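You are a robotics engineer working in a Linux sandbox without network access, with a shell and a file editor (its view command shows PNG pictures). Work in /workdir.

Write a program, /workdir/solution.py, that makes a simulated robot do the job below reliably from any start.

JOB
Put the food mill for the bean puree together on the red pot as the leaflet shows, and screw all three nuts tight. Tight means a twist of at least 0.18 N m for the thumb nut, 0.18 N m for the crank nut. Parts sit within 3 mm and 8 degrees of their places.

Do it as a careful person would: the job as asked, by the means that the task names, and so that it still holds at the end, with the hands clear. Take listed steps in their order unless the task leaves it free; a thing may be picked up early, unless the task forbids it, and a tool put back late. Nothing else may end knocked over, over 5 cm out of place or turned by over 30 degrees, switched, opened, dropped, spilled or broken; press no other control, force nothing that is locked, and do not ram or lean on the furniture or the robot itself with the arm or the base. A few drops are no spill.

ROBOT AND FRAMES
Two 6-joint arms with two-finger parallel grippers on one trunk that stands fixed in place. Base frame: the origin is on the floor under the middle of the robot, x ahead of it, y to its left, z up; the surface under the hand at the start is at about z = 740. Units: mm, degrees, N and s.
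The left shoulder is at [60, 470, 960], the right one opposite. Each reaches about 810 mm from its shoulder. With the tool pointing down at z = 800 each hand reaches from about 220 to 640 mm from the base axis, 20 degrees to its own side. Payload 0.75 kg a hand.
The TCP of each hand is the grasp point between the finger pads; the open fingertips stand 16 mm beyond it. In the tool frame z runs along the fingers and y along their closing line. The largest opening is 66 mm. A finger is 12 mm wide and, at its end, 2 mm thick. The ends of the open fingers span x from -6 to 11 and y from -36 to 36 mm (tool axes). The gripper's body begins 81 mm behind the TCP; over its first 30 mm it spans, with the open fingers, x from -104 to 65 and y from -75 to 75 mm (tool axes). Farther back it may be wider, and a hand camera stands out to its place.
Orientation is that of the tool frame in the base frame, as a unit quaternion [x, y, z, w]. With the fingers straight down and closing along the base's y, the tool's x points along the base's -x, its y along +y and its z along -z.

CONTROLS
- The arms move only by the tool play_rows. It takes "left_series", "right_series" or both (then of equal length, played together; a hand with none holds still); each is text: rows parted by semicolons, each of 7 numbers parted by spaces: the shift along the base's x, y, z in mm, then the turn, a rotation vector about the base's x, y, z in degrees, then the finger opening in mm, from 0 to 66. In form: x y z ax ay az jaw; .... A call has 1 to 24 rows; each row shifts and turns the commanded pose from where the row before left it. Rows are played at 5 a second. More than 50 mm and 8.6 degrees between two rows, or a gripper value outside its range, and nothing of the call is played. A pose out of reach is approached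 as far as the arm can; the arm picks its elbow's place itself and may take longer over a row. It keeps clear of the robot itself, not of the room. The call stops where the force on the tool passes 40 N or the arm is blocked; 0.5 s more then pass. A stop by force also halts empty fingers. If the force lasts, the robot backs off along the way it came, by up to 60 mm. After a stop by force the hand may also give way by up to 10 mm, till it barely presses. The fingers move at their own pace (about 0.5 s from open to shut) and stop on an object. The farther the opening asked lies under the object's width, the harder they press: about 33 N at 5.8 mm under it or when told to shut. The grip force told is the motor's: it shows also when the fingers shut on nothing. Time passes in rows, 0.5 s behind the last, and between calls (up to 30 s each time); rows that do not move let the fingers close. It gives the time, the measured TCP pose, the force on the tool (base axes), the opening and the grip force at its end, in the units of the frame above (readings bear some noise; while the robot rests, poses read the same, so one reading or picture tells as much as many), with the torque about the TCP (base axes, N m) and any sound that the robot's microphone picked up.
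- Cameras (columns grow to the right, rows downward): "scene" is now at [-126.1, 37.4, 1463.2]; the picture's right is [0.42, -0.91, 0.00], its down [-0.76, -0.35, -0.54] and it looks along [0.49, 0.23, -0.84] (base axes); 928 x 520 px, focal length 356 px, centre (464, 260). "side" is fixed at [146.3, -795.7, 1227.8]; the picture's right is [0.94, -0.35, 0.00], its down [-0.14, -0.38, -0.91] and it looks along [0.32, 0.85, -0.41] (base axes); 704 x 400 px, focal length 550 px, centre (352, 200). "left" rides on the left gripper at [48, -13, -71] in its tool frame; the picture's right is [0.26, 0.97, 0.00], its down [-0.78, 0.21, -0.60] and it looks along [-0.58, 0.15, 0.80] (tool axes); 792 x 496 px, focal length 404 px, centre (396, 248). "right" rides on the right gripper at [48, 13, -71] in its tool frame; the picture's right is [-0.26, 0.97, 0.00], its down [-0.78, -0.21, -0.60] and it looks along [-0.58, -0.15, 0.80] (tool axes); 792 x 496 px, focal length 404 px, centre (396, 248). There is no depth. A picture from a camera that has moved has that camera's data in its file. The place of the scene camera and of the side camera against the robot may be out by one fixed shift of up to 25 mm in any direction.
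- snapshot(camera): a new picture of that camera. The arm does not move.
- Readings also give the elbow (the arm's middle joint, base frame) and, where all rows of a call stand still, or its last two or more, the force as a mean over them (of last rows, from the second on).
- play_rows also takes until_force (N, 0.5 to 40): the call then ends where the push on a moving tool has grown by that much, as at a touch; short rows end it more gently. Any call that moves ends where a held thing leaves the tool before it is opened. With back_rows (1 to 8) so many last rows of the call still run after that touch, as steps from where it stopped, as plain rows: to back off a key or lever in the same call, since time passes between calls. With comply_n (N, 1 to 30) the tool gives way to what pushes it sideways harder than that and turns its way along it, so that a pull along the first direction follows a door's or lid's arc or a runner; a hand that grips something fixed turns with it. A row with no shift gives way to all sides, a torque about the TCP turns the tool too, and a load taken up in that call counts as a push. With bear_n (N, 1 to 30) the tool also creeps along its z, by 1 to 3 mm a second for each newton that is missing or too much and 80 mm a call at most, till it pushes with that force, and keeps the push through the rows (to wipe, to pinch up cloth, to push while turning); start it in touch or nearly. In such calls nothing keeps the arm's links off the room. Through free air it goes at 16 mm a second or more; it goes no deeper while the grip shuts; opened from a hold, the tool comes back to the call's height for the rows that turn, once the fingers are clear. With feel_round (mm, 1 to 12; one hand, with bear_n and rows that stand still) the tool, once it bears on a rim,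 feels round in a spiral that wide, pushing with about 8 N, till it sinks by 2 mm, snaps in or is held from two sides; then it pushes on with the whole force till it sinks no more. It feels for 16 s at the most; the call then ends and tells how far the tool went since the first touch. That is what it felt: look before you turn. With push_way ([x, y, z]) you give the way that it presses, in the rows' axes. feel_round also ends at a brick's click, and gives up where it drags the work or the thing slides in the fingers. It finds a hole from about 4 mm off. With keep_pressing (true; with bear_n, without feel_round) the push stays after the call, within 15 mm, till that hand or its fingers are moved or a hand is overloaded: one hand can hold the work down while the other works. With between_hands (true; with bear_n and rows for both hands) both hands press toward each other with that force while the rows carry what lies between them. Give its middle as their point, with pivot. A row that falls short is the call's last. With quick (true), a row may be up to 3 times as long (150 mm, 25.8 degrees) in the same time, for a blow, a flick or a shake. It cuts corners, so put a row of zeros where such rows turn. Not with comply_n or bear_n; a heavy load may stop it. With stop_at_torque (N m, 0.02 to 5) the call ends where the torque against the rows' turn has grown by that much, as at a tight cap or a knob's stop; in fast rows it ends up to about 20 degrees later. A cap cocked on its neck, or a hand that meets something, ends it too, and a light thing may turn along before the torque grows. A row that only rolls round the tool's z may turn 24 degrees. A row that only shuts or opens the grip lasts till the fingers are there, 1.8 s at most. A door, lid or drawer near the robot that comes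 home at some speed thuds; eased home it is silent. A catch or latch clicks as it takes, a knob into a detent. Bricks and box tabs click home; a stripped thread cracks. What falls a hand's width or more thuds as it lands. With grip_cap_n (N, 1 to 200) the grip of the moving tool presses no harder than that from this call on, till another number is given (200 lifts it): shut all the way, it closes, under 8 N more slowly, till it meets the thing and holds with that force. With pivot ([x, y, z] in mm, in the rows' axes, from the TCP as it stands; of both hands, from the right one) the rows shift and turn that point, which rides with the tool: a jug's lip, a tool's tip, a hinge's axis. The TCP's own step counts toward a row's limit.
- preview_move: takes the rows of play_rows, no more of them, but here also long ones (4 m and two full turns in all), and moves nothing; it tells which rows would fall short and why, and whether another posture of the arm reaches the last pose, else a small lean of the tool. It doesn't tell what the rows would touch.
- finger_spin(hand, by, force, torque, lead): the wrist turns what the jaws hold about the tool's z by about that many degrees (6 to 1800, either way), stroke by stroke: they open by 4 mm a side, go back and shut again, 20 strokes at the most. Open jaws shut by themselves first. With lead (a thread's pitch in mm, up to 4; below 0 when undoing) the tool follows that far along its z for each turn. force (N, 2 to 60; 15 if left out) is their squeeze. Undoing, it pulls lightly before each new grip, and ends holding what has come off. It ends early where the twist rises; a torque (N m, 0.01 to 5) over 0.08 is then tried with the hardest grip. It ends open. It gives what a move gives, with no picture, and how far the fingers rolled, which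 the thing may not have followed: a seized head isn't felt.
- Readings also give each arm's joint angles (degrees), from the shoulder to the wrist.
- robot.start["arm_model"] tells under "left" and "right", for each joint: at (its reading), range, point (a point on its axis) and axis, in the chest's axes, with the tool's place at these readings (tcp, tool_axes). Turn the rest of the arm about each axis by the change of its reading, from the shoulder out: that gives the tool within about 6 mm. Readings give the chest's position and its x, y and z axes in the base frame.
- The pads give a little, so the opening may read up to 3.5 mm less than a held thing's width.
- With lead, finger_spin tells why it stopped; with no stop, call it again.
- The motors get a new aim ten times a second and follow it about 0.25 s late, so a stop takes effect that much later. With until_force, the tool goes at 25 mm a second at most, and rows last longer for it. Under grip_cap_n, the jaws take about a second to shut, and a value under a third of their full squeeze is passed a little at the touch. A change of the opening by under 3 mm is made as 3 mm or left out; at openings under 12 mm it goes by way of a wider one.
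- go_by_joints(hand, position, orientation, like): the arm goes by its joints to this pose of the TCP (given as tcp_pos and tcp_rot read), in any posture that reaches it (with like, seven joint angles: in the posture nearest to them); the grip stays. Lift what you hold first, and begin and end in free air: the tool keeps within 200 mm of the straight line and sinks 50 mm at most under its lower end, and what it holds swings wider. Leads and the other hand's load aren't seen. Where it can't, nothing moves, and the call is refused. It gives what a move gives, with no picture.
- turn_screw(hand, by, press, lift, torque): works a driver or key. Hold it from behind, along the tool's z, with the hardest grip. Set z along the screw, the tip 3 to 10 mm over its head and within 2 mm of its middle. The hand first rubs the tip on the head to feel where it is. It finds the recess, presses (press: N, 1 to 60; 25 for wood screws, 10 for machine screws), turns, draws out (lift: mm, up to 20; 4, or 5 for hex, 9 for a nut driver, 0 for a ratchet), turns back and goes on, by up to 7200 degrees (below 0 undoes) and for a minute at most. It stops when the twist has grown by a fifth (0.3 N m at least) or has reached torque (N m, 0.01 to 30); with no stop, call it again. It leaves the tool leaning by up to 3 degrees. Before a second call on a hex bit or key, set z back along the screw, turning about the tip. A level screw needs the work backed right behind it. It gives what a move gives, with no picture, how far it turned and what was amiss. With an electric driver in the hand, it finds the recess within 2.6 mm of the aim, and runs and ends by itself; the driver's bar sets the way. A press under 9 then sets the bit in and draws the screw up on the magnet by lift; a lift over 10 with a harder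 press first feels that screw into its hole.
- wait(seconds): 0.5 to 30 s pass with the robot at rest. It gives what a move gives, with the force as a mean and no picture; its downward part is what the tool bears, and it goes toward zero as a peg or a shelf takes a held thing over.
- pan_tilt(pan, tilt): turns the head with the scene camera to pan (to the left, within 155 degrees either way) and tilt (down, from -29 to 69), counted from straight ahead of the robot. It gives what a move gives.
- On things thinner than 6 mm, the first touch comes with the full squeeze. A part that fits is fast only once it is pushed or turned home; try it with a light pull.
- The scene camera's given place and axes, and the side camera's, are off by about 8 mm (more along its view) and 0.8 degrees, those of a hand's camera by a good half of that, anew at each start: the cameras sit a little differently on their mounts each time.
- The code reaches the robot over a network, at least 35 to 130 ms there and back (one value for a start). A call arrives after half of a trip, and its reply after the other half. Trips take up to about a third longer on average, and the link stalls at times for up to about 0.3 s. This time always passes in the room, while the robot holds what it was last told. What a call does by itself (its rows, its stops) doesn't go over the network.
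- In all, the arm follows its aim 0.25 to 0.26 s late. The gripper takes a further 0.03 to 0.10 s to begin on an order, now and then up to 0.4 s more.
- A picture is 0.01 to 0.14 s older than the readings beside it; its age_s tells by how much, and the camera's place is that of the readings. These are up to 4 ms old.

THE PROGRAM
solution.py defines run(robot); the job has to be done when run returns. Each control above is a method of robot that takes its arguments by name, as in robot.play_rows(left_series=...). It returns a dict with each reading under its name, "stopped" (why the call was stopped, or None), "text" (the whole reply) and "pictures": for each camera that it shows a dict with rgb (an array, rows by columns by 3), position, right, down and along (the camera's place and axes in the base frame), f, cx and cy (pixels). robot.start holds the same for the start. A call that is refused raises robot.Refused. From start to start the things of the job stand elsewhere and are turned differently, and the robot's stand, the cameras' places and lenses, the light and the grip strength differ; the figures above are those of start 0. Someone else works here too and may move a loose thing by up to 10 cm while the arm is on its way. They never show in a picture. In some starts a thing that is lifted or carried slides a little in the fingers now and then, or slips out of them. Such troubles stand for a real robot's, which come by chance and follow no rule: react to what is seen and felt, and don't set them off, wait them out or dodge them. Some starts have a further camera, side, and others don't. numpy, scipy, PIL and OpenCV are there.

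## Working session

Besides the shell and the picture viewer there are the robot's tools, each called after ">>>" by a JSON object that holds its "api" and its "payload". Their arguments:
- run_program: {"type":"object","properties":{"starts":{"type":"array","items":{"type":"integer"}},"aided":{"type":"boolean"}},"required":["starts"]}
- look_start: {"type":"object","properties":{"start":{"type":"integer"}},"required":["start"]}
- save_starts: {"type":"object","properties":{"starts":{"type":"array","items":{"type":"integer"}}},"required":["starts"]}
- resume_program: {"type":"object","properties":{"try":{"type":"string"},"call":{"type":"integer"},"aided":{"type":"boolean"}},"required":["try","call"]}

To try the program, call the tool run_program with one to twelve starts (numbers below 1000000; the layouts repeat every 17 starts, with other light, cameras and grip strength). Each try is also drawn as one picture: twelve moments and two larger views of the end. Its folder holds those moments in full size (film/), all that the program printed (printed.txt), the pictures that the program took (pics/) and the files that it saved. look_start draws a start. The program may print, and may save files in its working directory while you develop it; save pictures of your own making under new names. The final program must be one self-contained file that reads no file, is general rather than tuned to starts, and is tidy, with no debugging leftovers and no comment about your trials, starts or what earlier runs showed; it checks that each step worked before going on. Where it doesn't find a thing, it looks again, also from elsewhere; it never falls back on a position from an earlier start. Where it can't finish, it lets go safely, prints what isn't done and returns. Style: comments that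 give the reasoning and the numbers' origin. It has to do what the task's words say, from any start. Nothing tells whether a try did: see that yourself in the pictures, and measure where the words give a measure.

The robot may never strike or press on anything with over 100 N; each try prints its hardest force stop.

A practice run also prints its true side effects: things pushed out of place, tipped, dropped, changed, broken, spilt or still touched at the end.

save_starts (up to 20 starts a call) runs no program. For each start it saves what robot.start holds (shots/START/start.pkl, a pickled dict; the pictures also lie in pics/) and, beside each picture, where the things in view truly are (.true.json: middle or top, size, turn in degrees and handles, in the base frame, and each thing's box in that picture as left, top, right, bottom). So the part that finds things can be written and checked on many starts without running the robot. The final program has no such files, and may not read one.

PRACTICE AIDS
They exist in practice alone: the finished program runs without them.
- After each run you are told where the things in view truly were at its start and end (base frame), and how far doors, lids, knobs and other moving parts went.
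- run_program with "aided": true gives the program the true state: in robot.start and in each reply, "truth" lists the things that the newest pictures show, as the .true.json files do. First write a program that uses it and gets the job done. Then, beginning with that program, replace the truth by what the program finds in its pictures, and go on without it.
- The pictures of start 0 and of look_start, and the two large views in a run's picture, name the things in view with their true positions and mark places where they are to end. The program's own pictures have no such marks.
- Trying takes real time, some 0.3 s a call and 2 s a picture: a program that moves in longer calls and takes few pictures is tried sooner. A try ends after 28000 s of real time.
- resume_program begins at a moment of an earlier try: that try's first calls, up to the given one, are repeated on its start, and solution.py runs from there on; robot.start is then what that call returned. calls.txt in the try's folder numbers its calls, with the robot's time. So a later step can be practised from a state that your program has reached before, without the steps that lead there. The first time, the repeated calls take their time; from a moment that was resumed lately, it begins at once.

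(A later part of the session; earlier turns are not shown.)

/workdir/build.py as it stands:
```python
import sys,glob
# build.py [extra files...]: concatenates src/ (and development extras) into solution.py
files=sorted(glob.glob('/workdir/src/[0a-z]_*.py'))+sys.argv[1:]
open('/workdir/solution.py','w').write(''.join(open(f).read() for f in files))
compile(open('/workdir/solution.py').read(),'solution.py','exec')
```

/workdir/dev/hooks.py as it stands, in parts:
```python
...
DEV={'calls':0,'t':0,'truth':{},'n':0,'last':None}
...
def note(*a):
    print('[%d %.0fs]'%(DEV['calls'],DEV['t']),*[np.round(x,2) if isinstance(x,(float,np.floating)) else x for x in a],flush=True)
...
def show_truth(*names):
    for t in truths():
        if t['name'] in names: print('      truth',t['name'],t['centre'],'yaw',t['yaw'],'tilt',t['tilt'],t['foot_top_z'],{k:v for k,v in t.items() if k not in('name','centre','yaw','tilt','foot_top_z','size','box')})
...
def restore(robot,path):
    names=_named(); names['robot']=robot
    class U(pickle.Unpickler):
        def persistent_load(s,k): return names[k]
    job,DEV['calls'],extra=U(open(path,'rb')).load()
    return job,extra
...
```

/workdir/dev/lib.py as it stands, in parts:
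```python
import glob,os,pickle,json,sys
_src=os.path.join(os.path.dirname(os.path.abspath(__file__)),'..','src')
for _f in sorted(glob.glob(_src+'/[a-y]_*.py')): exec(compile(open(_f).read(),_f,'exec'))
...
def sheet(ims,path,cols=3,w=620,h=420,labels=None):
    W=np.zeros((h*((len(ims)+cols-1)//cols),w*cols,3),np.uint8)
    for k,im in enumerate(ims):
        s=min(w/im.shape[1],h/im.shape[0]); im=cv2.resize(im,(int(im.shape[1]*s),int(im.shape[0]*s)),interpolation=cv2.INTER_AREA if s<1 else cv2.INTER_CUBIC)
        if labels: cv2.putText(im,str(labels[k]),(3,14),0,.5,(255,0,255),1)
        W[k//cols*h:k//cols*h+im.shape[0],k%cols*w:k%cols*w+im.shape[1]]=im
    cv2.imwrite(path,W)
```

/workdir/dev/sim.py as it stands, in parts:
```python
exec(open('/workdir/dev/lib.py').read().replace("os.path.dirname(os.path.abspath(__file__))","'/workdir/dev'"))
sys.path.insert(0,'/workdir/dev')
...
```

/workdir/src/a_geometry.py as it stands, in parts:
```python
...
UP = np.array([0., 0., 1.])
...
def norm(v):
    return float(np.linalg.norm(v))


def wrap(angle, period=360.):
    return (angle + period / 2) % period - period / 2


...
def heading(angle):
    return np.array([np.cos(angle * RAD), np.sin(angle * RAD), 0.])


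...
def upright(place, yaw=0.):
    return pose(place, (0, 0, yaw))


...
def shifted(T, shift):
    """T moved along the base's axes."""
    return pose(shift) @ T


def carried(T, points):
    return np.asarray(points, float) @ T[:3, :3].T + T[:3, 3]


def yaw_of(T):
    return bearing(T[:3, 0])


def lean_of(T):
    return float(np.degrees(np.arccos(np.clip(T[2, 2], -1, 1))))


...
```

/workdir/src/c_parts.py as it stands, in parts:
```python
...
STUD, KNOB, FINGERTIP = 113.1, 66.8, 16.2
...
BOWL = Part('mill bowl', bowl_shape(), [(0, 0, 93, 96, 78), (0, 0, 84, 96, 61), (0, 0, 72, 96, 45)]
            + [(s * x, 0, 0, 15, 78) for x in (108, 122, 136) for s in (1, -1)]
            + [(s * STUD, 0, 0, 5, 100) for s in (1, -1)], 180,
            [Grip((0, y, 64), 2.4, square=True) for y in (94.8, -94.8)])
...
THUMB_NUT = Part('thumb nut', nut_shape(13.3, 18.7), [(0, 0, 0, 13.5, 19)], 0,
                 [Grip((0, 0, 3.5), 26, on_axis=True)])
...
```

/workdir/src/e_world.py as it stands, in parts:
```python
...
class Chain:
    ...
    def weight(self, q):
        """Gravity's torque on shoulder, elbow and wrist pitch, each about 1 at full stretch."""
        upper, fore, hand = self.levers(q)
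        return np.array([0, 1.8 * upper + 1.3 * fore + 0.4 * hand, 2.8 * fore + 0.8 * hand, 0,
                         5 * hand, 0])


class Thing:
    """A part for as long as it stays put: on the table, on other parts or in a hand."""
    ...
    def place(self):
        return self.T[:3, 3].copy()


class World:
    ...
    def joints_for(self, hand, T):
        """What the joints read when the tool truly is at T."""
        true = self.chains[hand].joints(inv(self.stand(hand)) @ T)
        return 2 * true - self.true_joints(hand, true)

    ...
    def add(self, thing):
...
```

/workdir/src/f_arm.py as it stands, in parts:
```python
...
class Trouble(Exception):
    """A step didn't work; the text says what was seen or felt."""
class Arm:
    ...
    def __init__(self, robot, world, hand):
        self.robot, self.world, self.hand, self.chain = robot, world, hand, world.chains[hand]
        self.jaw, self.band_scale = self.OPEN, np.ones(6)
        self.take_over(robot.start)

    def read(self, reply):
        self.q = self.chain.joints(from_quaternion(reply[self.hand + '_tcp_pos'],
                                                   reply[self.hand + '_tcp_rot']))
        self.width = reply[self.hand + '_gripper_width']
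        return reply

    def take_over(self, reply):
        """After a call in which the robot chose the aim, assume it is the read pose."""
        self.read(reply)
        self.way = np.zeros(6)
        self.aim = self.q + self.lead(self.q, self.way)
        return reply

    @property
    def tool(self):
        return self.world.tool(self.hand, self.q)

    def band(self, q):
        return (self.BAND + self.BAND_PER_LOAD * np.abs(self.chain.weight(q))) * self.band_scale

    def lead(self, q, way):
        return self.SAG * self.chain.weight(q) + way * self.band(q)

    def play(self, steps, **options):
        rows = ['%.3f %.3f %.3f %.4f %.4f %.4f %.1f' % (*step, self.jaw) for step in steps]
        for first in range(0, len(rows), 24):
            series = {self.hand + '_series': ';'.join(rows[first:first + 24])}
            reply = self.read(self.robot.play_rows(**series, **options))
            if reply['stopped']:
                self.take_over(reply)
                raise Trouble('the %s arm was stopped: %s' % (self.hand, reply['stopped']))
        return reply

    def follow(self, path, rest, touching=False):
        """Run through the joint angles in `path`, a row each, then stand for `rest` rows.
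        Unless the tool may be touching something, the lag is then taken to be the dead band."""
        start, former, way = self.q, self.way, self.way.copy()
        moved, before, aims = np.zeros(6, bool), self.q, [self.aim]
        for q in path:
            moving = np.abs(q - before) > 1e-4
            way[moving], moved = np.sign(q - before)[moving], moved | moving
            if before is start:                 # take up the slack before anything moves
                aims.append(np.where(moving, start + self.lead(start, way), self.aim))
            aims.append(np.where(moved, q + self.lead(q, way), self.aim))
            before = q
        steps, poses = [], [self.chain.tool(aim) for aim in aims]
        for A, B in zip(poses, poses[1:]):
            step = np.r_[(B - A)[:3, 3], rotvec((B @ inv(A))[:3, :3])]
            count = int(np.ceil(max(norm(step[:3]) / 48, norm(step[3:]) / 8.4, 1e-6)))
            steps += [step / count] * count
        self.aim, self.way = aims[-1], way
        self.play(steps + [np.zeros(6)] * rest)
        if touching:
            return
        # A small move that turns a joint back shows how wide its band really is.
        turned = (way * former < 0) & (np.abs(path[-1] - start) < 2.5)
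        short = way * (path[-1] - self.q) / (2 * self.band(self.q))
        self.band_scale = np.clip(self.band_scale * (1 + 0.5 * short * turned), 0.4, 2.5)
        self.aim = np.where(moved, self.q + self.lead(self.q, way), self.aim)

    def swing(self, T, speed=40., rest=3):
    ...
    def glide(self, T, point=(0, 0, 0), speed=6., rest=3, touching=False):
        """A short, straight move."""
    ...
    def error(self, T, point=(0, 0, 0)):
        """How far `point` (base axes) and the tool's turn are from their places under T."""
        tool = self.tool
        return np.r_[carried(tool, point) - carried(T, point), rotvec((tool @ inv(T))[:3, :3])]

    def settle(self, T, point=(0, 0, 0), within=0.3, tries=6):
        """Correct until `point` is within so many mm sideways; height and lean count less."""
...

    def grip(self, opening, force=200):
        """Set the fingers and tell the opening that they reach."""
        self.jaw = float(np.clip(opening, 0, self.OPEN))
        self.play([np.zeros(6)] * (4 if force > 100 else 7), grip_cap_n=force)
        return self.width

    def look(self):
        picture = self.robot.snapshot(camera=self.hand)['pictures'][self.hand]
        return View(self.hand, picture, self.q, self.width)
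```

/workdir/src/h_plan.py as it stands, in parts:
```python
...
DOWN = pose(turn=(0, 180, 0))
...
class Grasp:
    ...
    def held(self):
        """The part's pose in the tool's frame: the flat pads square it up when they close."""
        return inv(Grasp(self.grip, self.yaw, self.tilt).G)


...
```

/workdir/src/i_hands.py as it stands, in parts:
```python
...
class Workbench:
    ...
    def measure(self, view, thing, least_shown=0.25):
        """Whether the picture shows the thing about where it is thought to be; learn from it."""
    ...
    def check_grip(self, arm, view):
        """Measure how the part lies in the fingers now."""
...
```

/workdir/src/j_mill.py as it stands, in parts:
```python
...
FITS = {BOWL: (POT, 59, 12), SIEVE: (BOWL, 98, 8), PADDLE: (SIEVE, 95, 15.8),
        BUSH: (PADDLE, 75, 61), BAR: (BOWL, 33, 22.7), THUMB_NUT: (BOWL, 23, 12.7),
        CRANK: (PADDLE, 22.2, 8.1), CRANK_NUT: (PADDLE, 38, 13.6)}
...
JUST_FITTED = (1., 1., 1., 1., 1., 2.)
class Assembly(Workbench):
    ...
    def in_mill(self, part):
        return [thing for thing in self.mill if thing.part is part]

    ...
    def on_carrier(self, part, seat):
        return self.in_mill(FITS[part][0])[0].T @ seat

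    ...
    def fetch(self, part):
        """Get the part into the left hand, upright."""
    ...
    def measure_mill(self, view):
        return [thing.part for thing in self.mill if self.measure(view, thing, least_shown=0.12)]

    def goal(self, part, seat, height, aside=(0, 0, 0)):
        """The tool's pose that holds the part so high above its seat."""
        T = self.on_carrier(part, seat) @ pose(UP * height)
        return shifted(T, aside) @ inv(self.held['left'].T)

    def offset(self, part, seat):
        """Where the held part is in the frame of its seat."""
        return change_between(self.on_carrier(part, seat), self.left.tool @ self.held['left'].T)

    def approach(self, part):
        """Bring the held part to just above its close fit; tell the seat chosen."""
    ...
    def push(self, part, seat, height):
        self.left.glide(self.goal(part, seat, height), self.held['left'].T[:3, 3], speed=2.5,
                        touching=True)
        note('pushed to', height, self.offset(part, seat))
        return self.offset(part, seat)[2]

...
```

```bash
cd /workdir; grep -v "289.0, 8.0\|^right\|^chest\|^head" runs/015_start9/printed.txt | cut -c1-220 | head -60
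```

```text
[254 502s] plan thumb nut left 90 0 0 False
[264 520s] gripped thumb nut 24.8 [-0.01  0.    1.36]
[266 523s]   in hand [ 0.21  0.2   0.03  0.01 -0.91 -0.06]
[268 528s]   in hand [-0.04 -0.08  0.28  0.04 -0.01  0.02]
[268 528s] seen ['mill bowl', 'paddle', 'bridge bar']
[274 537s]   in hand [-0.07  0.03  0.02  0.06  0.12 -0.01]
[274 537s] seen ['mill bowl', 'paddle', 'bridge bar'] [-0.8  -1.34 19.91  0.18  0.31  0.32]
[277 543s] lined up False [ 0.43  0.05 16.74 -0.17  0.01 -0.26]
[278 546s] pushed to 5.7 [-0.35 -0.17  7.57 -0.05  0.57 -0.41]
      truth mill bowl [457.0, 258.0, 817.0] yaw 99.0 tilt 0 [767.0, 867.0] {}
      truth thumb nut [440.0, 370.0, 870.0] yaw -171.0 tilt 0 [861.0, 880.0] {}
[280 549s] fwd None [-0.74  0.23  7.22 -0.16  1.67] q5 -165.4 tq [0.03, 0.09, 0.04] F [-2.8, 0.6, 4.2] w 24.8 33.0 
[281 554s] back None [ 0.9  -0.1   3.07  0.35  1.36] q5 164.9 tq [0.13, -0.25, -0.1] F [-4.1, 1.0, 0.1] w 24.8 33.0 
      truth mill bowl [457.0, 258.0, 817.0] yaw 99.0 tilt 0 [767.0, 867.0] {}
      truth thumb nut [440.0, 370.0, 870.0] yaw 89.0 tilt 0 [861.0, 880.0] {}
[283 556s] part None [ 1.71 -0.23  2.89 -0.93 -1.51] q5 55.3 tq [0.2, 0.06, 0.06] F [-4.0, -0.8, -0.6] w 24.8 32.7 
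[284 558s] part None [ 1.75  0.17  2.78 -0.6  -0.34] q5 -54.9 tq [0.01, 0.03, 0.1] F [-1.7, -0.2, 1.1] w 24.8 32.9 
[285 559s] part None [ 1.67 -0.28  2.38  0.14  0.73] q5 -164.7 tq [0.11, -0.08, 0.1] F [-3.5, 2.2, -0.5] w 24.8 32.6 
[286 564s] back None [ 2.32 -0.16  1.99  0.63  1.03] q5 165.1 tq [0.02, 0.07, -0.02] F [-0.6, 1.4, 0.6] w 24.1 32.7 
[287 569s] fwd None [ 2.05 -0.04  1.2   0.24  0.63] q5 -165.3 tq [0.1, -0.02, 0.12] F [0.0, 0.2, 1.0] w 24.1 33.2 
[288 574s] back None [1.09 0.79 0.89 0.55 1.35] q5 164.6 tq [0.22, -0.13, -0.01] F [-2.4, 0.9, 0.7] w 24.1 33.5 
[289 577s] fwd None [1.   0.15 0.39 0.16 0.91] q5 -165.1 tq [0.26, 0.06, 0.07] F [-0.9, 0.5, 0.5] w 24.1 33.1 
[290 582s] back None [1.16 0.78 0.19 0.45 1.44] q5 165.3 tq [0.04, -0.14, -0.09] F [-2.2, 0.5, 0.6] w 24.4 33.2 
      truth mill bowl [456.0, 258.0, 817.0] yaw 99.0 tilt 0 [767.0, 867.0] {}
      truth thumb nut [438.0, 370.0, 867.0] yaw 177.0 tilt 0 [858.0, 877.0] {}
[292 586s] fwd None [ 0.92  0.26 -0.11  0.16  0.91] q5 -164.9 tq [0.22, 0.09, 0.04] F [-0.1, -0.8, -0.6] w 24.1 33.3 
[293 591s] back None [ 0.99  0.8  -0.5   0.55  1.34] q5 165.0 tq [0.18, -0.21, 0.03] F [-2.4, 0.2, 1.7] w 24.4 33.4 
[294 596s] fwd None [-0.86 -0.32 -0.81  0.08  1.19] q5 -164.9 tq [0.04, -0.06, 0.13] F [0.3, -0.2, 0.0] w 24.1 33.0 
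[295 600s] back None [ 1.41  0.71 -1.69  0.77  1.53] q5 164.6 tq [-0.02, 0.09, -0.04] F [-0.1, 0.7, 1.1] w 0.0 25.8 
[296 604s] fwd None [ 0.62  0.25 -1.8   0.25  1.  ] q5 -164.8 tq [0.04, 0.04, -0.01] F [-1.8, 0.8, 0.7] w 0.0 25.5 
[297 608s] back None [ 1.58  2.21 -2.1   0.45  1.44] q5 165.3 tq [-0.02, -0.04, -0.05] F [-3.6, 1.2, 1.0] w 0.0 25.0 
      truth mill bowl [457.0, 263.0, 817.0] yaw 81.0 tilt 0 [767.0, 867.0] {}
      truth thumb nut [475.0, 374.0, 865.0] yaw -67.0 tilt 0 [855.0, 874.0] {}
[299 611s] fwd None [ 1.23  1.59 -2.2   0.36  1.09] q5 -165.3 tq [-0.11, -0.07, 0.07] F [-2.8, 1.2, 0.9] w 0.0 25.1 
[300 616s] back None [ 0.44  2.19 -3.39  0.35  1.55] q5 165.3 tq [-0.03, 0.04, -0.03] F [2.4, -1.0, 0.5] w 0.0 23.1 
[301 620s] fwd None [ 1.28  1.23 -4.08  0.26  1.  ] q5 -165.4 tq [0.04, -0.03, 0.03] F [0.2, 0.3, 1.0] w 0.0 22.8 
[302 624s] back None [ 1.15  2.02 -4.38  0.34  1.35] q5 165.6 tq [-0.04, -0.02, -0.06] F [0.3, 0.1, 1.2] w 0.0 25.9 
[303 628s] fwd None [ 1.86  1.44 -4.78  0.35  0.91] q5 -165.4 tq [0.04, -0.03, 0.06] F [-2.4, -0.2, 0.2] w 0.0 25.8 
[304 632s] back None [ 1.36  0.91 -4.67  0.64  1.23] q5 165.0 tq [-0.08, -0.06, -0.02] F [-1.6, 0.8, -0.2] w 0.0 23.6 
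      truth mill bowl [458.0, 265.0, 817.0] yaw 82.0 tilt 0 [767.0, 867.0] {}
      truth thumb nut [474.0, 377.0, 864.0] yaw 175.0 tilt 0 [855.0, 874.0] {}
[306 635s] fwd None [ 1.59  0.57 -6.47  0.25  1.  ] q5 -165.1 tq [0.06, 0.02, 0.04] F [0.7, 0.2, 1.0] w 0.0 23.3 
[307 640s] back None [ 1.97  1.39 -6.26  0.85  1.42] q5 165.1 tq [-0.03, -0.09, -0.03] F [-2.0, 0.3, 0.4] w 0.0 24.0 
[308 643s] fwd None [ 0.21  1.03 -6.18  0.26  1.18] q5 -164.9 tq [0.02, -0.04, 0.02] F [0.4, -0.3, 0.9] w 0.0 24.2 
[309 648s] back None [ 1.54  1.38 -6.36  0.64  1.23] q5 165.1 tq [-0.08, -0.08, -0.03] F [-1.7, -0.3, 1.5] w 0.0 23.3 
[310 649s] step None [ 0.51  2.04 -6.58  0.43  1.81] q5 161.2 tq [0.06, 0.1, 0.07] F [1.6, -0.2, 1.5] w 0.0 24.5 
[311 650s] step None [ 1.83  1.16 -6.95  0.78  1.33] q5 157.5 tq [0.04, 0.07, 0.09] F [-0.2, -0.4, 1.7] w 0.0 24.0 
[312 651s] step None [ 1.82  1.14 -7.05  0.74  1.28] q5 153.5 tq [0.01, 0.05, 0.08] F [-0.4, -1.6, 0.2] w 0.0 23.7 
      truth mill bowl [458.0, 268.0, 817.0] yaw 81.0 tilt 0 [767.0, 867.0] {}
      truth thumb nut [475.0, 380.0, 864.0] yaw 172.0 tilt 0 [855.0, 874.0] {}
[314 652s] step None [ 1.82  1.12 -7.05  0.83  1.55] q5 149.3 tq [0.01, 0.03, 0.08] F [-1.2, -0.2, 0.5] w 0.0 24.0 
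[315 654s] step None [ 1.81  1.09 -7.05  0.79  1.5 ] q5 145.6 tq [0.02, 0.07, 0.08] F [0.3, -0.2, 1.1] w 0.0 24.0 
[316 655s] step None [ 1.81  1.01 -7.15  0.88  1.57] q5 141.3 tq [0.01, -0.01, 0.07] F [-1.5, 0.6, 0.3] w 0.0 23.4 
      truth mill bowl [458.0, 268.0, 817.0] yaw 81.0 tilt 0 [767.0, 867.0] {}
      truth thumb nut [475.0, 380.0, 864.0] yaw 172.0 tilt 0 [855.0, 874.0] {}
[318 656s] step None [ 1.8   1.05 -7.15  0.85  1.74] q5 137.5 tq [0.04, 0.02, 0.05] F [-1.1, -0.7, 1.3] w 0.0 23.6 
[319 657s] step None [ 1.84  1.04 -7.25  1.04  1.69] q5 133.4 tq [0.01, -0.01, 0.02] F [0.4, 0.3, 0.9] w 0.0 24.3 
[320 659s] step None [ 1.82  0.98 -7.25  1.02  1.88] q5 129.2 tq [0.04, 0.05, 0.09] F [-0.2, -0.1, 1.8] w 0.0 23.5 
      truth mill bowl [458.0, 268.0, 817.0] yaw 81.0 tilt 0 [767.0, 867.0] {}
      truth thumb nut [475.0, 380.0, 864.0] yaw 172.0 tilt 0 [855.0, 874.0] {}
```

```bash
cd /workdir; ls runs/015_start9/pics | grep png | tr '\n' ' '; ls runs/015_start9/film; python - <<'E'
exec(open('/workdir/dev/lib.py').read().replace("os.path.dirname(os.path.abspath(__file__))","'/workdir/dev'"))
fs=sorted(glob.glob('runs/015_start9/pics/*left.png'))[-10:-4]
sheet([cv2.imread(f) for f in fs],'/tmp/a.png',3,560,350,[f[-14:] for f in fs])
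E
```

```text
299_left.png 301_left.png 304_left.png 307_left.png 313_left.png 316_left.png 318_left.png 322_left.png 327_left.png 330_left.png 340_left.png 348_left.png 356_left.png 364_left.png 369_left.png 373_left.png 377_left.png 381_left.png 00_498s.png
01_528s.png
02_528s.png
03_556s.png
04_556s.png
05_586s.png
06_586s.png
07_620s.png
08_620s.png
09_653s.png
10_653s.png
11_666s.png
```

View /tmp/a.png

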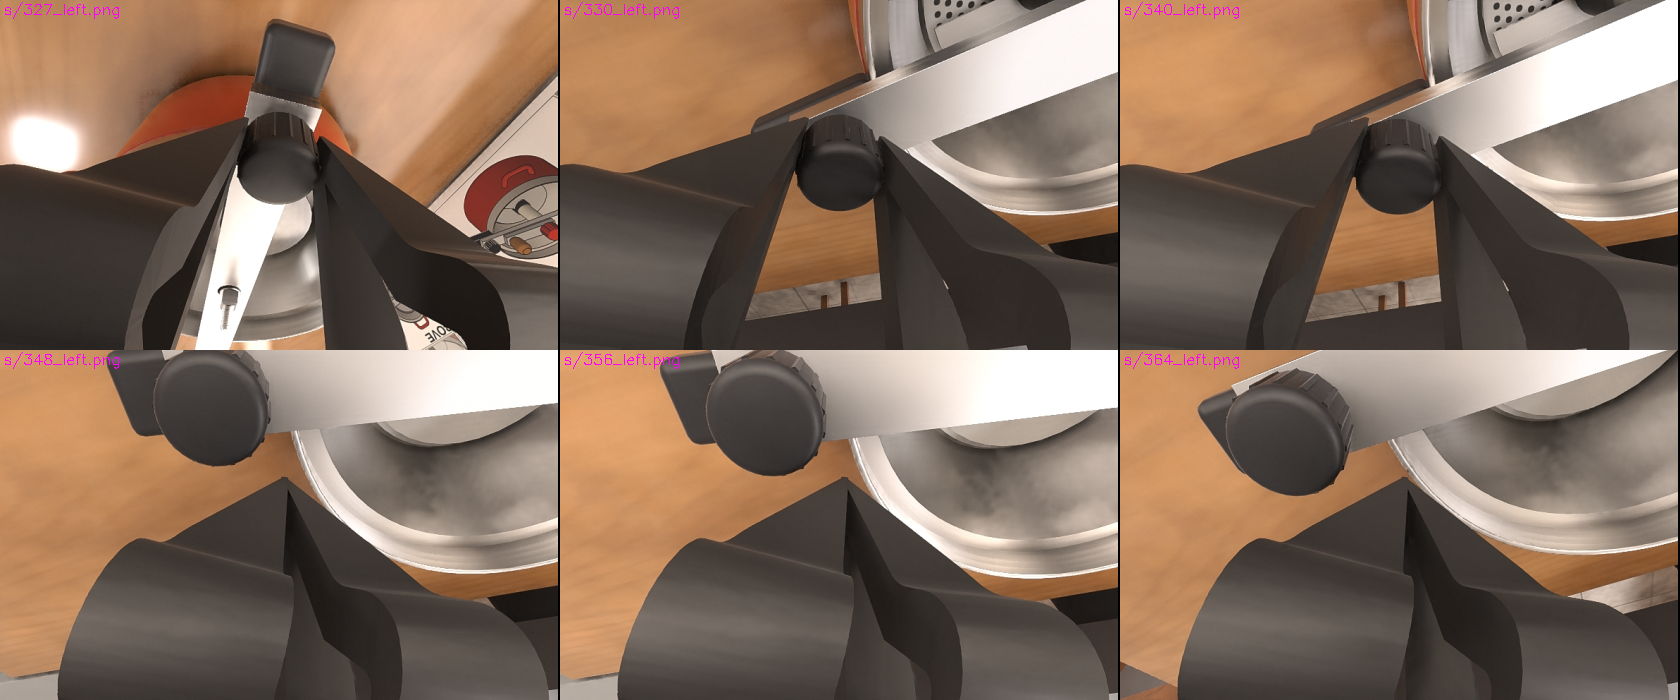

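```bash
cd /workdir; python - <<'E'
s=open('src/f_arm.py').read()
s=s.replace("""        self.jaw, self.band_scale = self.OPEN, np.ones(6)
""","""        self.jaw = self.OPEN
""")
s=s.replace("""        return (self.BAND + self.BAND_PER_LOAD * np.abs(self.chain.weight(q))) * self.band_scale
""","""        return self.BAND + self.BAND_PER_LOAD * np.abs(self.chain.weight(q))
""")
s=s.replace("""        if touching:
            return
        # A small move that turns a joint back shows how wide its band really is.
        turned = (way * former < 0) & (np.abs(path[-1] - start) < 2.5)
        short = way * (path[-1] - self.q) / (2 * self.band(self.q))
        self.band_scale = np.clip(self.band_scale * (1 + 0.5 * short * turned), 0.4, 2.5)
        self.aim = np.where(moved, self.q + self.lead(self.q, way), self.aim)
""","""        if not touching:
            self.aim = np.where(moved, self.q + self.lead(self.q, way), self.aim)
""")
s=s.replace("start, former, way = self.q, self.way, self.way.copy()","start, way = self.q, self.way.copy()")
s=s.replace("""            if reply['stopped']:
                self.take_over(reply)
""","""            if reply['stopped'] and 'stop_at_torque' in options:
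                break
            if reply['stopped']:
                self.take_over(reply)
""")
s=s.replace("""    def grip(self, opening, force=200):
        \"\"\"Set the fingers and tell the opening that they reach.\"\"\"
        self.jaw = float(np.clip(opening, 0, self.OPEN))
        self.play([np.zeros(6)] * (4 if force > 100 else 7), grip_cap_n=force)
        return self.width
""","""    @property
    def rolled(self):
        \"\"\"The last joint's angle about the tool's z, which is clockwise seen from above.\"\"\"
        return self.chain.sense * self.q[5]

    def roll(self, to, rate=23.5, **options):
        \"\"\"Turn the last joint alone, by `rate` degrees a row.\"\"\"
        angle, axis = to - self.rolled, self.chain.tool(self.aim)[:3, 2]
        count = int(np.ceil(abs(angle) / rate + 1e-6))
        reply = self.play([np.r_[0, 0, 0, axis * angle / count]] * count, **options)
        self.aim[5], self.way[5] = self.q[5], 0
        return reply

    def grip(self, opening, force=200):
        \"\"\"Set the fingers and tell the opening that they reach.\"\"\"
        self.jaw = float(np.clip(opening, 0, self.OPEN))
        self.play([np.zeros(6)], grip_cap_n=force)
        return self.width
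""")
open('src/f_arm.py','w').write(s)
E
cat > dev/t1.py <<'E'

def wiggle(job,part,seat,height,radius,turns=2):
    arm=job.left; T=job.goal(part,seat,height); n=6*turns
    pts=[radius*min(1,(i+1)/4)*heading(60*i) for i in range(n)]+[np.zeros(3)]
    arm.follow([job.world.joints_for('left',shifted(T,p)) for p in pts],2,touching=True)
    note('wiggled',radius,job.offset(part,seat)); return job.offset(part,seat)[2]
def line_up(job,part,seat):
    arm,tight=job.left,FITS[part][2]
    view=job.look(arm); job.check_grip(arm,view)
    note('seen',[p.name for p in job.measure_mill(view)],job.offset(part,seat))
    done=arm.settle(job.goal(part,seat,tight+4),job.held['left'].T[:3,3],within=0.7,tries=3)
    note('lined up',done,job.offset(part,seat))
def rep(job,tag,part,seat):
    arm=job.left; o=DEV['last']
    off=(arm.tool@job.held['left'].T-job.on_carrier(part,seat))[:3,3]
    note(tag,o['stopped'],off,'lean %.1f q5 %.1f'%(180-lean_of(arm.tool),arm.rolled),'tq',o['left_ft_torque'],'F',o['left_wrist_force'],'w',arm.width,o['left_grip_force'],o.get('sound',''))
def screw(job,part,lo=-166,hi=166,before=None):
    arm=job.left
    seat=job.approach(part); tight=FITS[part][2]
    line_up(job,part,seat)
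    job.push(part,seat,tight-7)
    job.measure_mill(job.look(arm)); show_truth(*NAMES_IN)
    turns=0
    for k in range(22):
        if k or arm.rolled>hi-60:
            arm.grip(50); rep(job,'open',part,seat); arm.roll(lo); rep(job,'back',part,seat)
            if k%3==1: job.look(arm); show_truth(*NAMES_IN)
            want=max(7.5-turns,0)
            T=job.on_carrier(part,seat); P=T[:3,3]+UP*want; pt=job.held['left'].T[:3,3]
            err=carried(arm.tool,pt)-P
            if abs(err[2])>2 or norm(err[:2])>2:
                arm.glide(upright(P-carried(upright((0,0,0),yaw_of(arm.tool@DOWN))@DOWN,pt),yaw_of(arm.tool@DOWN))@DOWN,pt,rest=2); rep(job,'recentre',part,seat)
        arm.grip(0,12); rep(job,'shut',part,seat)
        if arm.width<20: raise Trouble('lost')
        a=arm.rolled; o=arm.roll(hi,stop_at_torque=.1); turns+=(arm.rolled-a)/360; rep(job,'fwd %.2f'%turns,part,seat)
        if o['stopped']:
            job.look(arm); show_truth(*NAMES_IN)
            if turns>5.5: break
    arm.grip(50); rep(job,'open',part,seat); job.look(arm); show_truth(*NAMES_IN)
    arm.roll(lo); arm.grip(0); rep(job,'shut',part,seat)
    for tq in (.2,.3,.4):
        arm.roll(min(arm.rolled+72,hi),3,stop_at_torque=tq); rep(job,'tight %.2f'%tq,part,seat)
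        o=job.robot.wait(seconds=.5); rep(job,'wait',part,seat)
        job.look(arm); show_truth(*NAMES_IN)
    arm.grip(50); rep(job,'open',part,seat)
    job.look(arm); show_truth(*NAMES_IN)
def main(robot):
    global NAMES_IN
    job,_=restore(robot,'/workdir/runs/013_start9/ck_bar.pkl')
    part=THUMB_NUT; NAMES_IN=('thumb nut','mill bowl')
    job.fetch(part); screw(job,part)
E
python build.py dev/hooks.py dev/t1.py
```

```text
(no output)
```

>>> {"api": "resume_program", "payload": {"try": "runs/013_start9", "call": 252, "aided": true}}

```text
start 9: the program ran to its end; ended at 660 s after 76 calls; force stops 0; side effects: mill nut0 is still touched; picture: runs/016_start9/film.png
truly, at the start (base frame, mm): enamel pot middle [457.0, 260.0, 782.0], turned -81.0 degrees; mill bowl middle [479.0, 578.0, 790.0], turned -96.0 degrees; sieve disc middle [463.0, -131.0, 749.0], turned -153.0 degrees; mill paddle middle [263.0, -229.0, 792.0], turned -138.0 degrees; spacer bush middle [597.0, -37.0, 761.0], turned 63.0 degrees; bridge bar middle [271.0, 548.0, 745.0], turned 100.0 degrees; crank middle [395.0, 58.0, 763.0], turned 146.0 degrees; thumb nut middle [278.0, 72.0, 749.0], turned -92.0 degrees; thumb nut middle [289.0, 8.0, 749.0], turned 93.0 degrees; crank nut middle [279.0, -60.0, 751.0], turned -77.0 degrees; leaflet middle [732.0, 331.0, 873.0], turned -87.0 degrees
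truly, at the end (base frame, mm): enamel pot middle [462.0, 255.0, 782.0], turned -82.0 degrees; mill bowl middle [463.0, 254.0, 817.0], turned 94.0 degrees; sieve disc middle [463.0, 254.0, 779.0], turned -55.0 degrees; mill paddle middle [463.0, 254.0, 825.0], turned 95.0 degrees; spacer bush middle [464.0, 254.0, 824.0], turned 124.0 degrees; bridge bar middle [462.0, 254.0, 850.0], turned 94.0 degrees; crank middle [395.0, 58.0, 763.0], turned 146.0 degrees; thumb nut middle [456.0, 367.0, 864.0], turned 170.0 degrees; thumb nut middle [289.0, 8.0, 749.0], turned 93.0 degrees; crank nut middle [279.0, -60.0, 751.0], turned -77.0 degrees; pan rack middle [330.0, -704.0, 796.0], turned -90.0 degrees; rice pan middle [312.0, -514.0, 761.0], turned -90.0 degrees; leaflet middle [732.0, 331.0, 873.0], turned -87.0 degrees; bean pan middle [510.0, -498.0, 761.0], turned -90.0 degrees; small inner pot middle [560.0, -704.0, 810.0], turned -90.0 degrees
 [289.0, 8.0, 749.0] yaw 93.0 tilt 0 [740.0, 759.0] {}
[313 638s] open None [-5.19 13.51  1.71] lean 2.2 q5 22.1 tq [-0.03, -0.09, -0.08] F [-3.1, 1.1, -0.3] w 50.0 0.1 
      truth mill bowl [458.0, 260.0, 817.0] yaw 93.0 tilt 0 [767.0, 867.0] {}
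      truth thumb nut [451.0, 372.0, 864.0] yaw -178.0 tilt 0 [855.0, 874.0] {}
      truth thumb nut [289.0, 8.0, 749.0] yaw 93.0 tilt 0 [740.0, 759.0] {}
[316 642s] shut None [-3.3  12.24 -2.11] lean 0.8 q5 -164.6 tq [-0.11, -0.1, -0.08] F [4.8, -0.8, 0.5] w 24.1 32.7 
[317 645s] tight 0.20 stopped in row 6 (left hand): the torque grew by the amount asked; the commanded pose is now the measured one [-3.54 13.43 -1.81] lean 1.0 q5 -152.3 tq [-0.03, -0.19, -0.22] F [-1.6, 0.1, -0.1] w 23.7 33.4 
[318 646s] wait None [-3.54 13.43 -1.81] lean 1.0 q5 -152.3 tq [0.06, -0.09, -0.16] F [-1.2, 0.4, -0.3] w 23.7 32.7 
      truth mill bowl [456.0, 265.0, 817.0] yaw 96.0 tilt 0 [767.0, 867.0] {}
      truth thumb nut [444.0, 377.0, 864.0] yaw 176.0 tilt 0 [855.0, 874.0] {}
      truth thumb nut [289.0, 8.0, 749.0] yaw 93.0 tilt 0 [740.0, 759.0] {}
[320 650s] tight 0.30 stopped in row 12 (left hand): the held thing left the tool; the commanded pose is now the measured one [-3.38 26.48 -1.57] lean 0.7 q5 -119.0 tq [0.01, -0.03, 0.0] F [-2.2, -0.9, 0.5] w 0.0 25.8 
[321 651s] wait None [-3.38 26.48 -1.57] lean 0.7 q5 -119.0 tq [0.02, -0.07, -0.02] F [-1.5, 0.1, -0.8] w 0.0 25.9 
      truth mill bowl [458.0, 261.0, 817.0] yaw 97.0 tilt 0 [767.0, 867.0] {}
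      truth thumb nut [445.0, 373.0, 864.0] yaw 174.0 tilt 0 [855.0, 874.0] {}
      truth thumb nut [289.0, 8.0, 749.0] yaw 93.0 tilt 0 [740.0, 759.0] {}
[324 658s] tight 0.40 None [-3.7  28.32 -1.36] lean 0.8 q5 -47.4 tq [0.04, 0.06, 0.06] F [-1.5, 0.4, 0.8] w 0.0 25.8 
[325 659s] wait None [-3.7  28.32 -1.36] lean 0.8 q5 -47.4 tq [0.05, 0.05, 0.07] F [-1.3, -0.1, -0.1] w 0.0 26.3 
      truth mill bowl [457.0, 261.0, 817.0] yaw 98.0 tilt 0 [767.0, 867.0] {}
      truth thumb nut [442.0, 373.0, 864.0] yaw 175.0 tilt 0 [855.0, 874.0] {}
      truth thumb nut [289.0, 8.0, 749.0] yaw 93.0 tilt 0 [740.0, 759.0] {}
[327 660s] open None [-2.6  41.07 -0.85] lean 0.8 q5 -47.1 tq [-0.01, 0.06, -0.02] F [-2.8, 6.4, 2.4] w 48.8 0.0 
      truth mill bowl [463.0, 254.0, 817.0] yaw 94.0 tilt 0 [767.0, 867.0] {}
      truth thumb nut [456.0, 367.0, 864.0] yaw 170.0 tilt 0 [855.0, 874.0] {}
      truth thumb nut [289.0, 8.0, 749.0] yaw 93.0 tilt 0 [740.0, 759.0] {}
[328 660s] end cpu 7
```

```bash
cd /workdir; grep -v "289.0, 8.0\|^right\|^chest\|^head" runs/016_start9/printed.txt | cut -c1-200 | head -72
```

```text
[254 502s] plan thumb nut left 90 0 0 False
[263 518s] gripped thumb nut 24.8 [ 0.03 -0.   -0.4 ]
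[265 521s]   in hand [ 0.56  0.19  0.3   0.07 -0.92 -0.05]
[267 526s]   in hand [-0.11 -0.12  0.44  0.06 -0.31  0.05]
[267 526s] seen ['mill bowl', 'paddle', 'bridge bar']
[271 532s]   in hand [-0.05  0.05  0.04  0.06  0.01 -0.02]
[271 532s] seen ['mill bowl', 'paddle', 'bridge bar'] [-0.16 -0.07 15.66 -0.44  0.07 -0.44]
[271 532s] lined up True [-0.16 -0.07 15.66 -0.44  0.07 -0.44]
[272 536s] pushed to 5.7 [-0.37 -0.52  6.92 -0.36 -0.02 -0.19]
      truth mill bowl [457.0, 258.0, 817.0] yaw 99.0 tilt 0 [767.0, 867.0] {}
      truth thumb nut [440.0, 370.0, 870.0] yaw -171.0 tilt 0 [861.0, 880.0] {}
[274 538s] shut None [0.3  0.53 6.87] lean 0.9 q5 66.2 tq [0.16, 0.08, -0.13] F [0.7, -0.5, 6.1] w 25.2 13.9 
[275 540s] fwd 0.28 None [0.64 0.2  6.45] lean 0.9 q5 165.5 tq [0.2, -0.01, 0.08] F [2.6, -0.9, 3.1] w 25.2 14.6 
[276 542s] open None [0.51 0.3  6.46] lean 0.9 q5 165.7 tq [-0.02, -0.06, -0.02] F [0.2, -0.1, -0.6] w 50.3 0.1 
[277 545s] back None [-1.54 -0.45  4.2 ] lean 1.1 q5 -165.2 tq [-0.08, -0.03, -0.07] F [0.4, 0.5, 0.1] w 50.3 0.1 
      truth mill bowl [457.0, 259.0, 817.0] yaw 99.0 tilt 0 [767.0, 867.0] {}
      truth thumb nut [440.0, 370.0, 870.0] yaw 90.0 tilt 0 [861.0, 880.0] {}
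[279 547s] recentre None [-0.31  1.72  3.88] lean 0.3 q5 -166.6 tq [-0.05, 0.1, -0.03] F [3.2, -0.8, 0.5] w 50.3 0.1 
[280 549s] shut None [-0.86  0.87  2.98] lean 0.3 q5 -166.9 tq [-0.06, 0.08, -0.03] F [3.1, 0.0, -0.6] w 25.5 9.6 
[281 555s] fwd 1.20 None [-2.22  1.84  2.41] lean 0.4 q5 165.1 tq [-0.03, -0.07, 0.14] F [-3.4, 1.3, -0.2] w 25.5 9.8 
[282 556s] open None [-2.32  1.84  2.41] lean 0.3 q5 165.2 tq [-0.09, -0.1, 0.09] F [-3.4, 1.4, 0.0] w 50.3 0.1 
[283 560s] back None [-1.25  0.74  2.6 ] lean 0.2 q5 -164.7 tq [-0.06, -0.03, -0.06] F [1.9, 0.2, 0.0] w 50.3 0.0 
[284 561s] recentre None [ 0.02 -0.1   2.58] lean 0.4 q5 -165.5 tq [-0.03, 0.12, -0.04] F [2.8, 0.0, 0.2] w 50.3 0.0 
[285 564s] shut None [-0.08  0.44  2.58] lean 0.4 q5 -165.6 tq [-0.05, 0.1, -0.04] F [1.0, 0.9, 0.2] w 24.4 10.2 
[286 571s] fwd 2.12 None [-1.06 -0.03  2.09] lean 0.3 q5 165.2 tq [0.02, -0.13, 0.09] F [-1.0, 0.0, 0.1] w 24.4 9.4 
[287 572s] open None [-1.63  0.06  2.1 ] lean 0.2 q5 165.5 tq [-0.04, -0.06, 0.11] F [-1.6, 0.1, -0.9] w 50.3 0.0 
[288 575s] back None [-1.36 -0.67  1.99] lean 0.2 q5 -165.0 tq [-0.05, -0.02, -0.05] F [-2.6, 0.6, -0.1] w 50.3 0.0 
[289 577s] recentre None [0.85 0.01 5.88] lean 0.4 q5 -165.9 tq [-0.09, -0.03, -0.06] F [-4.5, 0.9, -1.3] w 50.3 0.1 
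[290 579s] shut None [ 1.47 -1.48  7.67] lean 0.4 q5 -166.0 tq [-0.09, 0.18, -0.04] F [-0.9, 0.5, 0.4] w 24.8 9.6 
[291 585s] fwd 3.04 None [2.46 1.72 7.36] lean 0.5 q5 165.7 tq [0.05, -0.1, 0.06] F [-0.3, 0.8, 0.5] w 24.4 10.0 
[292 586s] open None [0.86 0.43 7.58] lean 0.5 q5 166.1 tq [-0.06, -0.1, 0.03] F [-3.7, 1.6, -1.0] w 50.3 0.0 
[293 589s] back None [1.73 0.35 7.67] lean 0.5 q5 -165.3 tq [0.04, -0.03, -0.07] F [-1.8, 1.0, -1.6] w 50.3 0.0 
      truth mill bowl [455.0, 260.0, 817.0] yaw 99.0 tilt 0 [767.0, 867.0] {}
      truth thumb nut [438.0, 372.0, 867.0] yaw 178.0 tilt 0 [858.0, 877.0] {}
[295 591s] recentre None [-1.58  0.73  4.1 ] lean 0.6 q5 -165.8 tq [0.07, 0.07, -0.1] F [3.1, -1.1, 1.2] w 50.3 0.0 
[296 594s] shut None [-1.78  1.03  3.3 ] lean 0.6 q5 -165.9 tq [-0.02, 0.03, 0.0] F [2.8, 0.2, 0.6] w 24.8 10.0 
[297 600s] fwd 3.96 None [-2.24  1.08  3.01] lean 0.7 q5 165.1 tq [0.08, 0.05, 0.04] F [0.6, 1.4, 0.2] w 24.4 10.0 
[298 600s] open None [-2.34 -0.1   2.91] lean 0.5 q5 165.7 tq [-0.11, -0.08, 0.05] F [2.1, -0.4, -1.4] w 50.3 0.0 
[299 604s] back None [-2.77 -1.45  3.42] lean 0.6 q5 -164.6 tq [0.1, 0.09, -0.09] F [1.9, -2.4, 0.5] w 50.3 0.0 
[300 605s] recentre None [-1.99 -0.58  3.5 ] lean 0.3 q5 -165.0 tq [0.06, 0.03, -0.05] F [0.0, -0.5, -0.3] w 50.3 0.0 
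[301 608s] shut None [-0.72 -0.8   3.19] lean 0.2 q5 -165.2 tq [0.05, -0.11, 0.01] F [1.2, -1.9, -0.7] w 24.4 10.5 
[302 612s] fwd 4.88 None [-0.47  0.85  2.9 ] lean 0.1 q5 166.1 tq [0.11, 0.04, 0.05] F [0.6, 0.4, -0.3] w 24.4 10.2 
[303 613s] open None [-0.47  0.85  2.9 ] lean 0.1 q5 166.1 tq [-0.06, -0.12, 0.02] F [-1.6, 0.4, 0.2] w 50.3 0.1 
[304 617s] back None [-0.33  0.99  2.3 ] lean 0.2 q5 -165.8 tq [-0.04, -0.06, -0.04] F [3.1, -0.4, -0.6] w 50.3 0.0 
[305 619s] shut None [-1.51 -0.13  2.11] lean 0.4 q5 -165.9 tq [0.02, -0.12, 0.01] F [-0.9, -0.1, 0.4] w 24.8 9.4 
[306 626s] fwd 5.80 None [-0.28  0.56  1.81] lean 0.1 q5 165.4 tq [0.05, -0.14, 0.07] F [2.5, -0.7, 1.2] w 24.1 8.7 
[307 627s] open None [-0.38  0.56  1.81] lean 0.1 q5 165.6 tq [-0.03, -0.08, 0.1] F [3.0, -2.0, -0.8] w 50.3 0.1 
[308 631s] back None [-0.17 -0.04  2.3 ] lean 0.3 q5 -165.1 tq [-0.07, -0.03, -0.02] F [3.4, 0.0, -0.6] w 50.3 0.0 
      truth mill bowl [455.0, 260.0, 817.0] yaw 100.0 tilt 0 [767.0, 867.0] {}
      truth thumb nut [436.0, 371.0, 865.0] yaw -79.0 tilt 0 [855.0, 874.0] {}
[310 633s] shut None [-1.95 -0.02  1.02] lean 0.5 q5 -165.4 tq [-0.08, 0.16, -0.01] F [3.0, -2.4, 0.2] w 25.2 9.7 
[311 637s] fwd 6.32 stopped in row 9 (left hand): the held thing left the tool; the commanded pose is now the measured one [-5.09 14.25  2.01] lean 2.2 q5 22.2 tq [0.01, 0.01, -0.05] F [0.4, 0.9, 3.4]
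      truth mill bowl [458.0, 260.0, 817.0] yaw 93.0 tilt 0 [767.0, 867.0] {}
      truth thumb nut [451.0, 372.0, 864.0] yaw -178.0 tilt 0 [855.0, 874.0] {}
[313 638s] open None [-5.19 13.51  1.71] lean 2.2 q5 22.1 tq [-0.03, -0.09, -0.08] F [-3.1, 1.1, -0.3] w 50.0 0.1 
      truth mill bowl [458.0, 260.0, 817.0] yaw 93.0 tilt 0 [767.0, 867.0] {}
      truth thumb nut [451.0, 372.0, 864.0] yaw -178.0 tilt 0 [855.0, 874.0] {}
[316 642s] shut None [-3.3  12.24 -2.11] lean 0.8 q5 -164.6 tq [-0.11, -0.1, -0.08] F [4.8, -0.8, 0.5] w 24.1 32.7 
[317 645s] tight 0.20 stopped in row 6 (left hand): the torque grew by the amount asked; the commanded pose is now the measured one [-3.54 13.43 -1.81] lean 1.0 q5 -152.3 tq [-0.03, -0.19, -0.22] F [-
[318 646s] wait None [-3.54 13.43 -1.81] lean 1.0 q5 -152.3 tq [0.06, -0.09, -0.16] F [-1.2, 0.4, -0.3] w 23.7 32.7 
      truth mill bowl [456.0, 265.0, 817.0] yaw 96.0 tilt 0 [767.0, 867.0] {}
      truth thumb nut [444.0, 377.0, 864.0] yaw 176.0 tilt 0 [855.0, 874.0] {}
[320 650s] tight 0.30 stopped in row 12 (left hand): the held thing left the tool; the commanded pose is now the measured one [-3.38 26.48 -1.57] lean 0.7 q5 -119.0 tq [0.01, -0.03, 0.0] F [-2.2, -0.9
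[321 651s] wait None [-3.38 26.48 -1.57] lean 0.7 q5 -119.0 tq [0.02, -0.07, -0.02] F [-1.5, 0.1, -0.8] w 0.0 25.9 
      truth mill bowl [458.0, 261.0, 817.0] yaw 97.0 tilt 0 [767.0, 867.0] {}
      truth thumb nut [445.0, 373.0, 864.0] yaw 174.0 tilt 0 [855.0, 874.0] {}
[324 658s] tight 0.40 None [-3.7  28.32 -1.36] lean 0.8 q5 -47.4 tq [0.04, 0.06, 0.06] F [-1.5, 0.4, 0.8] w 0.0 25.8 
[325 659s] wait None [-3.7  28.32 -1.36] lean 0.8 q5 -47.4 tq [0.05, 0.05, 0.07] F [-1.3, -0.1, -0.1] w 0.0 26.3 
      truth mill bowl [457.0, 261.0, 817.0] yaw 98.0 tilt 0 [767.0, 867.0] {}
      truth thumb nut [442.0, 373.0, 864.0] yaw 175.0 tilt 0 [855.0, 874.0] {}
[327 660s] open None [-2.6  41.07 -0.85] lean 0.8 q5 -47.1 tq [-0.01, 0.06, -0.02] F [-2.8, 6.4, 2.4] w 48.8 0.0 
      truth mill bowl [463.0, 254.0, 817.0] yaw 94.0 tilt 0 [767.0, 867.0] {}
```

```bash
cd /workdir; python - <<'E'
s=open('dev/t1.py').read()
s=s[:s.index('def rep(')]+'''
def tq6(arm):
    o=DEV['last']; return -float(np.dot(o['left_ft_torque'],arm.chain.tool(arm.q)[:3,2]))
def rep(job,tag,nut):
    arm=job.left; o=DEV['last']
    off=carried(arm.tool,(0,0,FINGERTIP))-nut.place
    note(tag,(o['stopped'] or '')[20:60],off,'lean %.1f q5 %.1f tq %.2f'%(180-lean_of(arm.tool),arm.rolled,tq6(arm)),'F',o['left_wrist_force'],'w',arm.width,o.get('sound',''))
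def centre(job,nut,z,x=1.,within=1.2):
    arm=job.left
    new=job.world.add(Thing(nut.part,nut.T,(4,4,1.5,.3,.3,1)))
    ok=job.measure(job.look(arm),new,.1); show_truth(*NAMES_IN); note('nut',ok,new.place)
    R=upright((0,0,0),yaw_of(arm.tool@DOWN))@DOWN; pt=np.array([x,0,FINGERTIP])
    T=shifted(R,np.r_[new.place[:2],z]-carried(R,pt))
    for i in range(2):
        e=arm.error(T,pt)
        if norm(e[:2])<within and abs(e[2])<2.5: break
        arm.glide(T,pt,rest=1); rep(job,'recentre',new)
    return new
def steps(job,nut,n,top,step=3.):
    arm=job.left; a0=arm.rolled; axis=arm.chain.tool(arm.aim)[:3,2]
    for i in range(n):
        arm.play([np.r_[0,0,0,axis*step]]); rep(job,'step lag %.1f'%(a0+step*(i+1)-arm.rolled),nut)
        if abs(tq6(arm))>top or arm.width<20: break
    job.look(arm); show_truth(*NAMES_IN)
    arm.grip(50); arm.aim[5]=arm.q[5]; rep(job,'open',nut)
def screw(job,part,lo=-166,hi=166):
    arm=job.left
    seat=job.approach(part); tight=FITS[part][2]
    line_up(job,part,seat)
    job.push(part,seat,tight-7)
    nut=job.world.add(Thing(part,arm.tool@job.held['left'].T,JUST_FITTED)); job.held['left']=None
    z=job.on_carrier(part,seat)[2,3]+6
    turns=0
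    for k in range(12):
        if k:
            arm.grip(50); arm.roll(lo); rep(job,'back',nut)
            if k%2==1 or turns>5: nut=centre(job,nut,z,0,1.8)
            arm.grip(0); rep(job,'shut',nut)
        if arm.width<20: raise Trouble('lost')
        fast=min(hi,arm.rolled+max(5.4-turns,0)*360)
        if fast>arm.rolled+10:
            a=arm.rolled; o=arm.roll(fast,stop_at_torque=.12); turns+=(arm.rolled-a)/360; rep(job,'fwd %.2f'%turns,nut)
            if o['stopped']: arm.take_over(o); continue
        if arm.rolled<hi-10:
            a=arm.rolled; o=arm.roll(hi,10,stop_at_torque=.1); turns+=(arm.rolled-a)/360; rep(job,'slow %.2f'%turns,nut)
            if o['stopped']: arm.take_over(o); break
    arm.grip(50); rep(job,'open',nut)
    along=wrap(arm.rolled+yaw_of(arm.tool@DOWN)-yaw_of(job.in_mill(BOWL)[0].T)-10,180)
    for press in (0,9,0):
        arm.roll(along); nut=centre(job,nut,z,1.5); arm.grip(0); rep(job,'shut',nut)
        if press: arm.glide(shifted(arm.tool,-UP*press),rest=1,touching=True); rep(job,'press',nut)
        steps(job,nut,14,.42)
        if press: arm.glide(shifted(arm.tool,UP*4),rest=1)
        arm.roll(along); nut=centre(job,nut,z,1.5); arm.grip(0); rep(job,'shut',nut)
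        steps(job,nut,9,.6,-3.)
def main(robot):
    global NAMES_IN
    job,_=restore(robot,'/workdir/runs/013_start9/ck_bar.pkl')
    part=THUMB_NUT; NAMES_IN=('thumb nut','mill bowl')
    job.fetch(part); screw(job,part)
'''
open('dev/t1.py','w').write(s)
E
python build.py dev/hooks.py dev/t1.py
```

```text
(no output)
```

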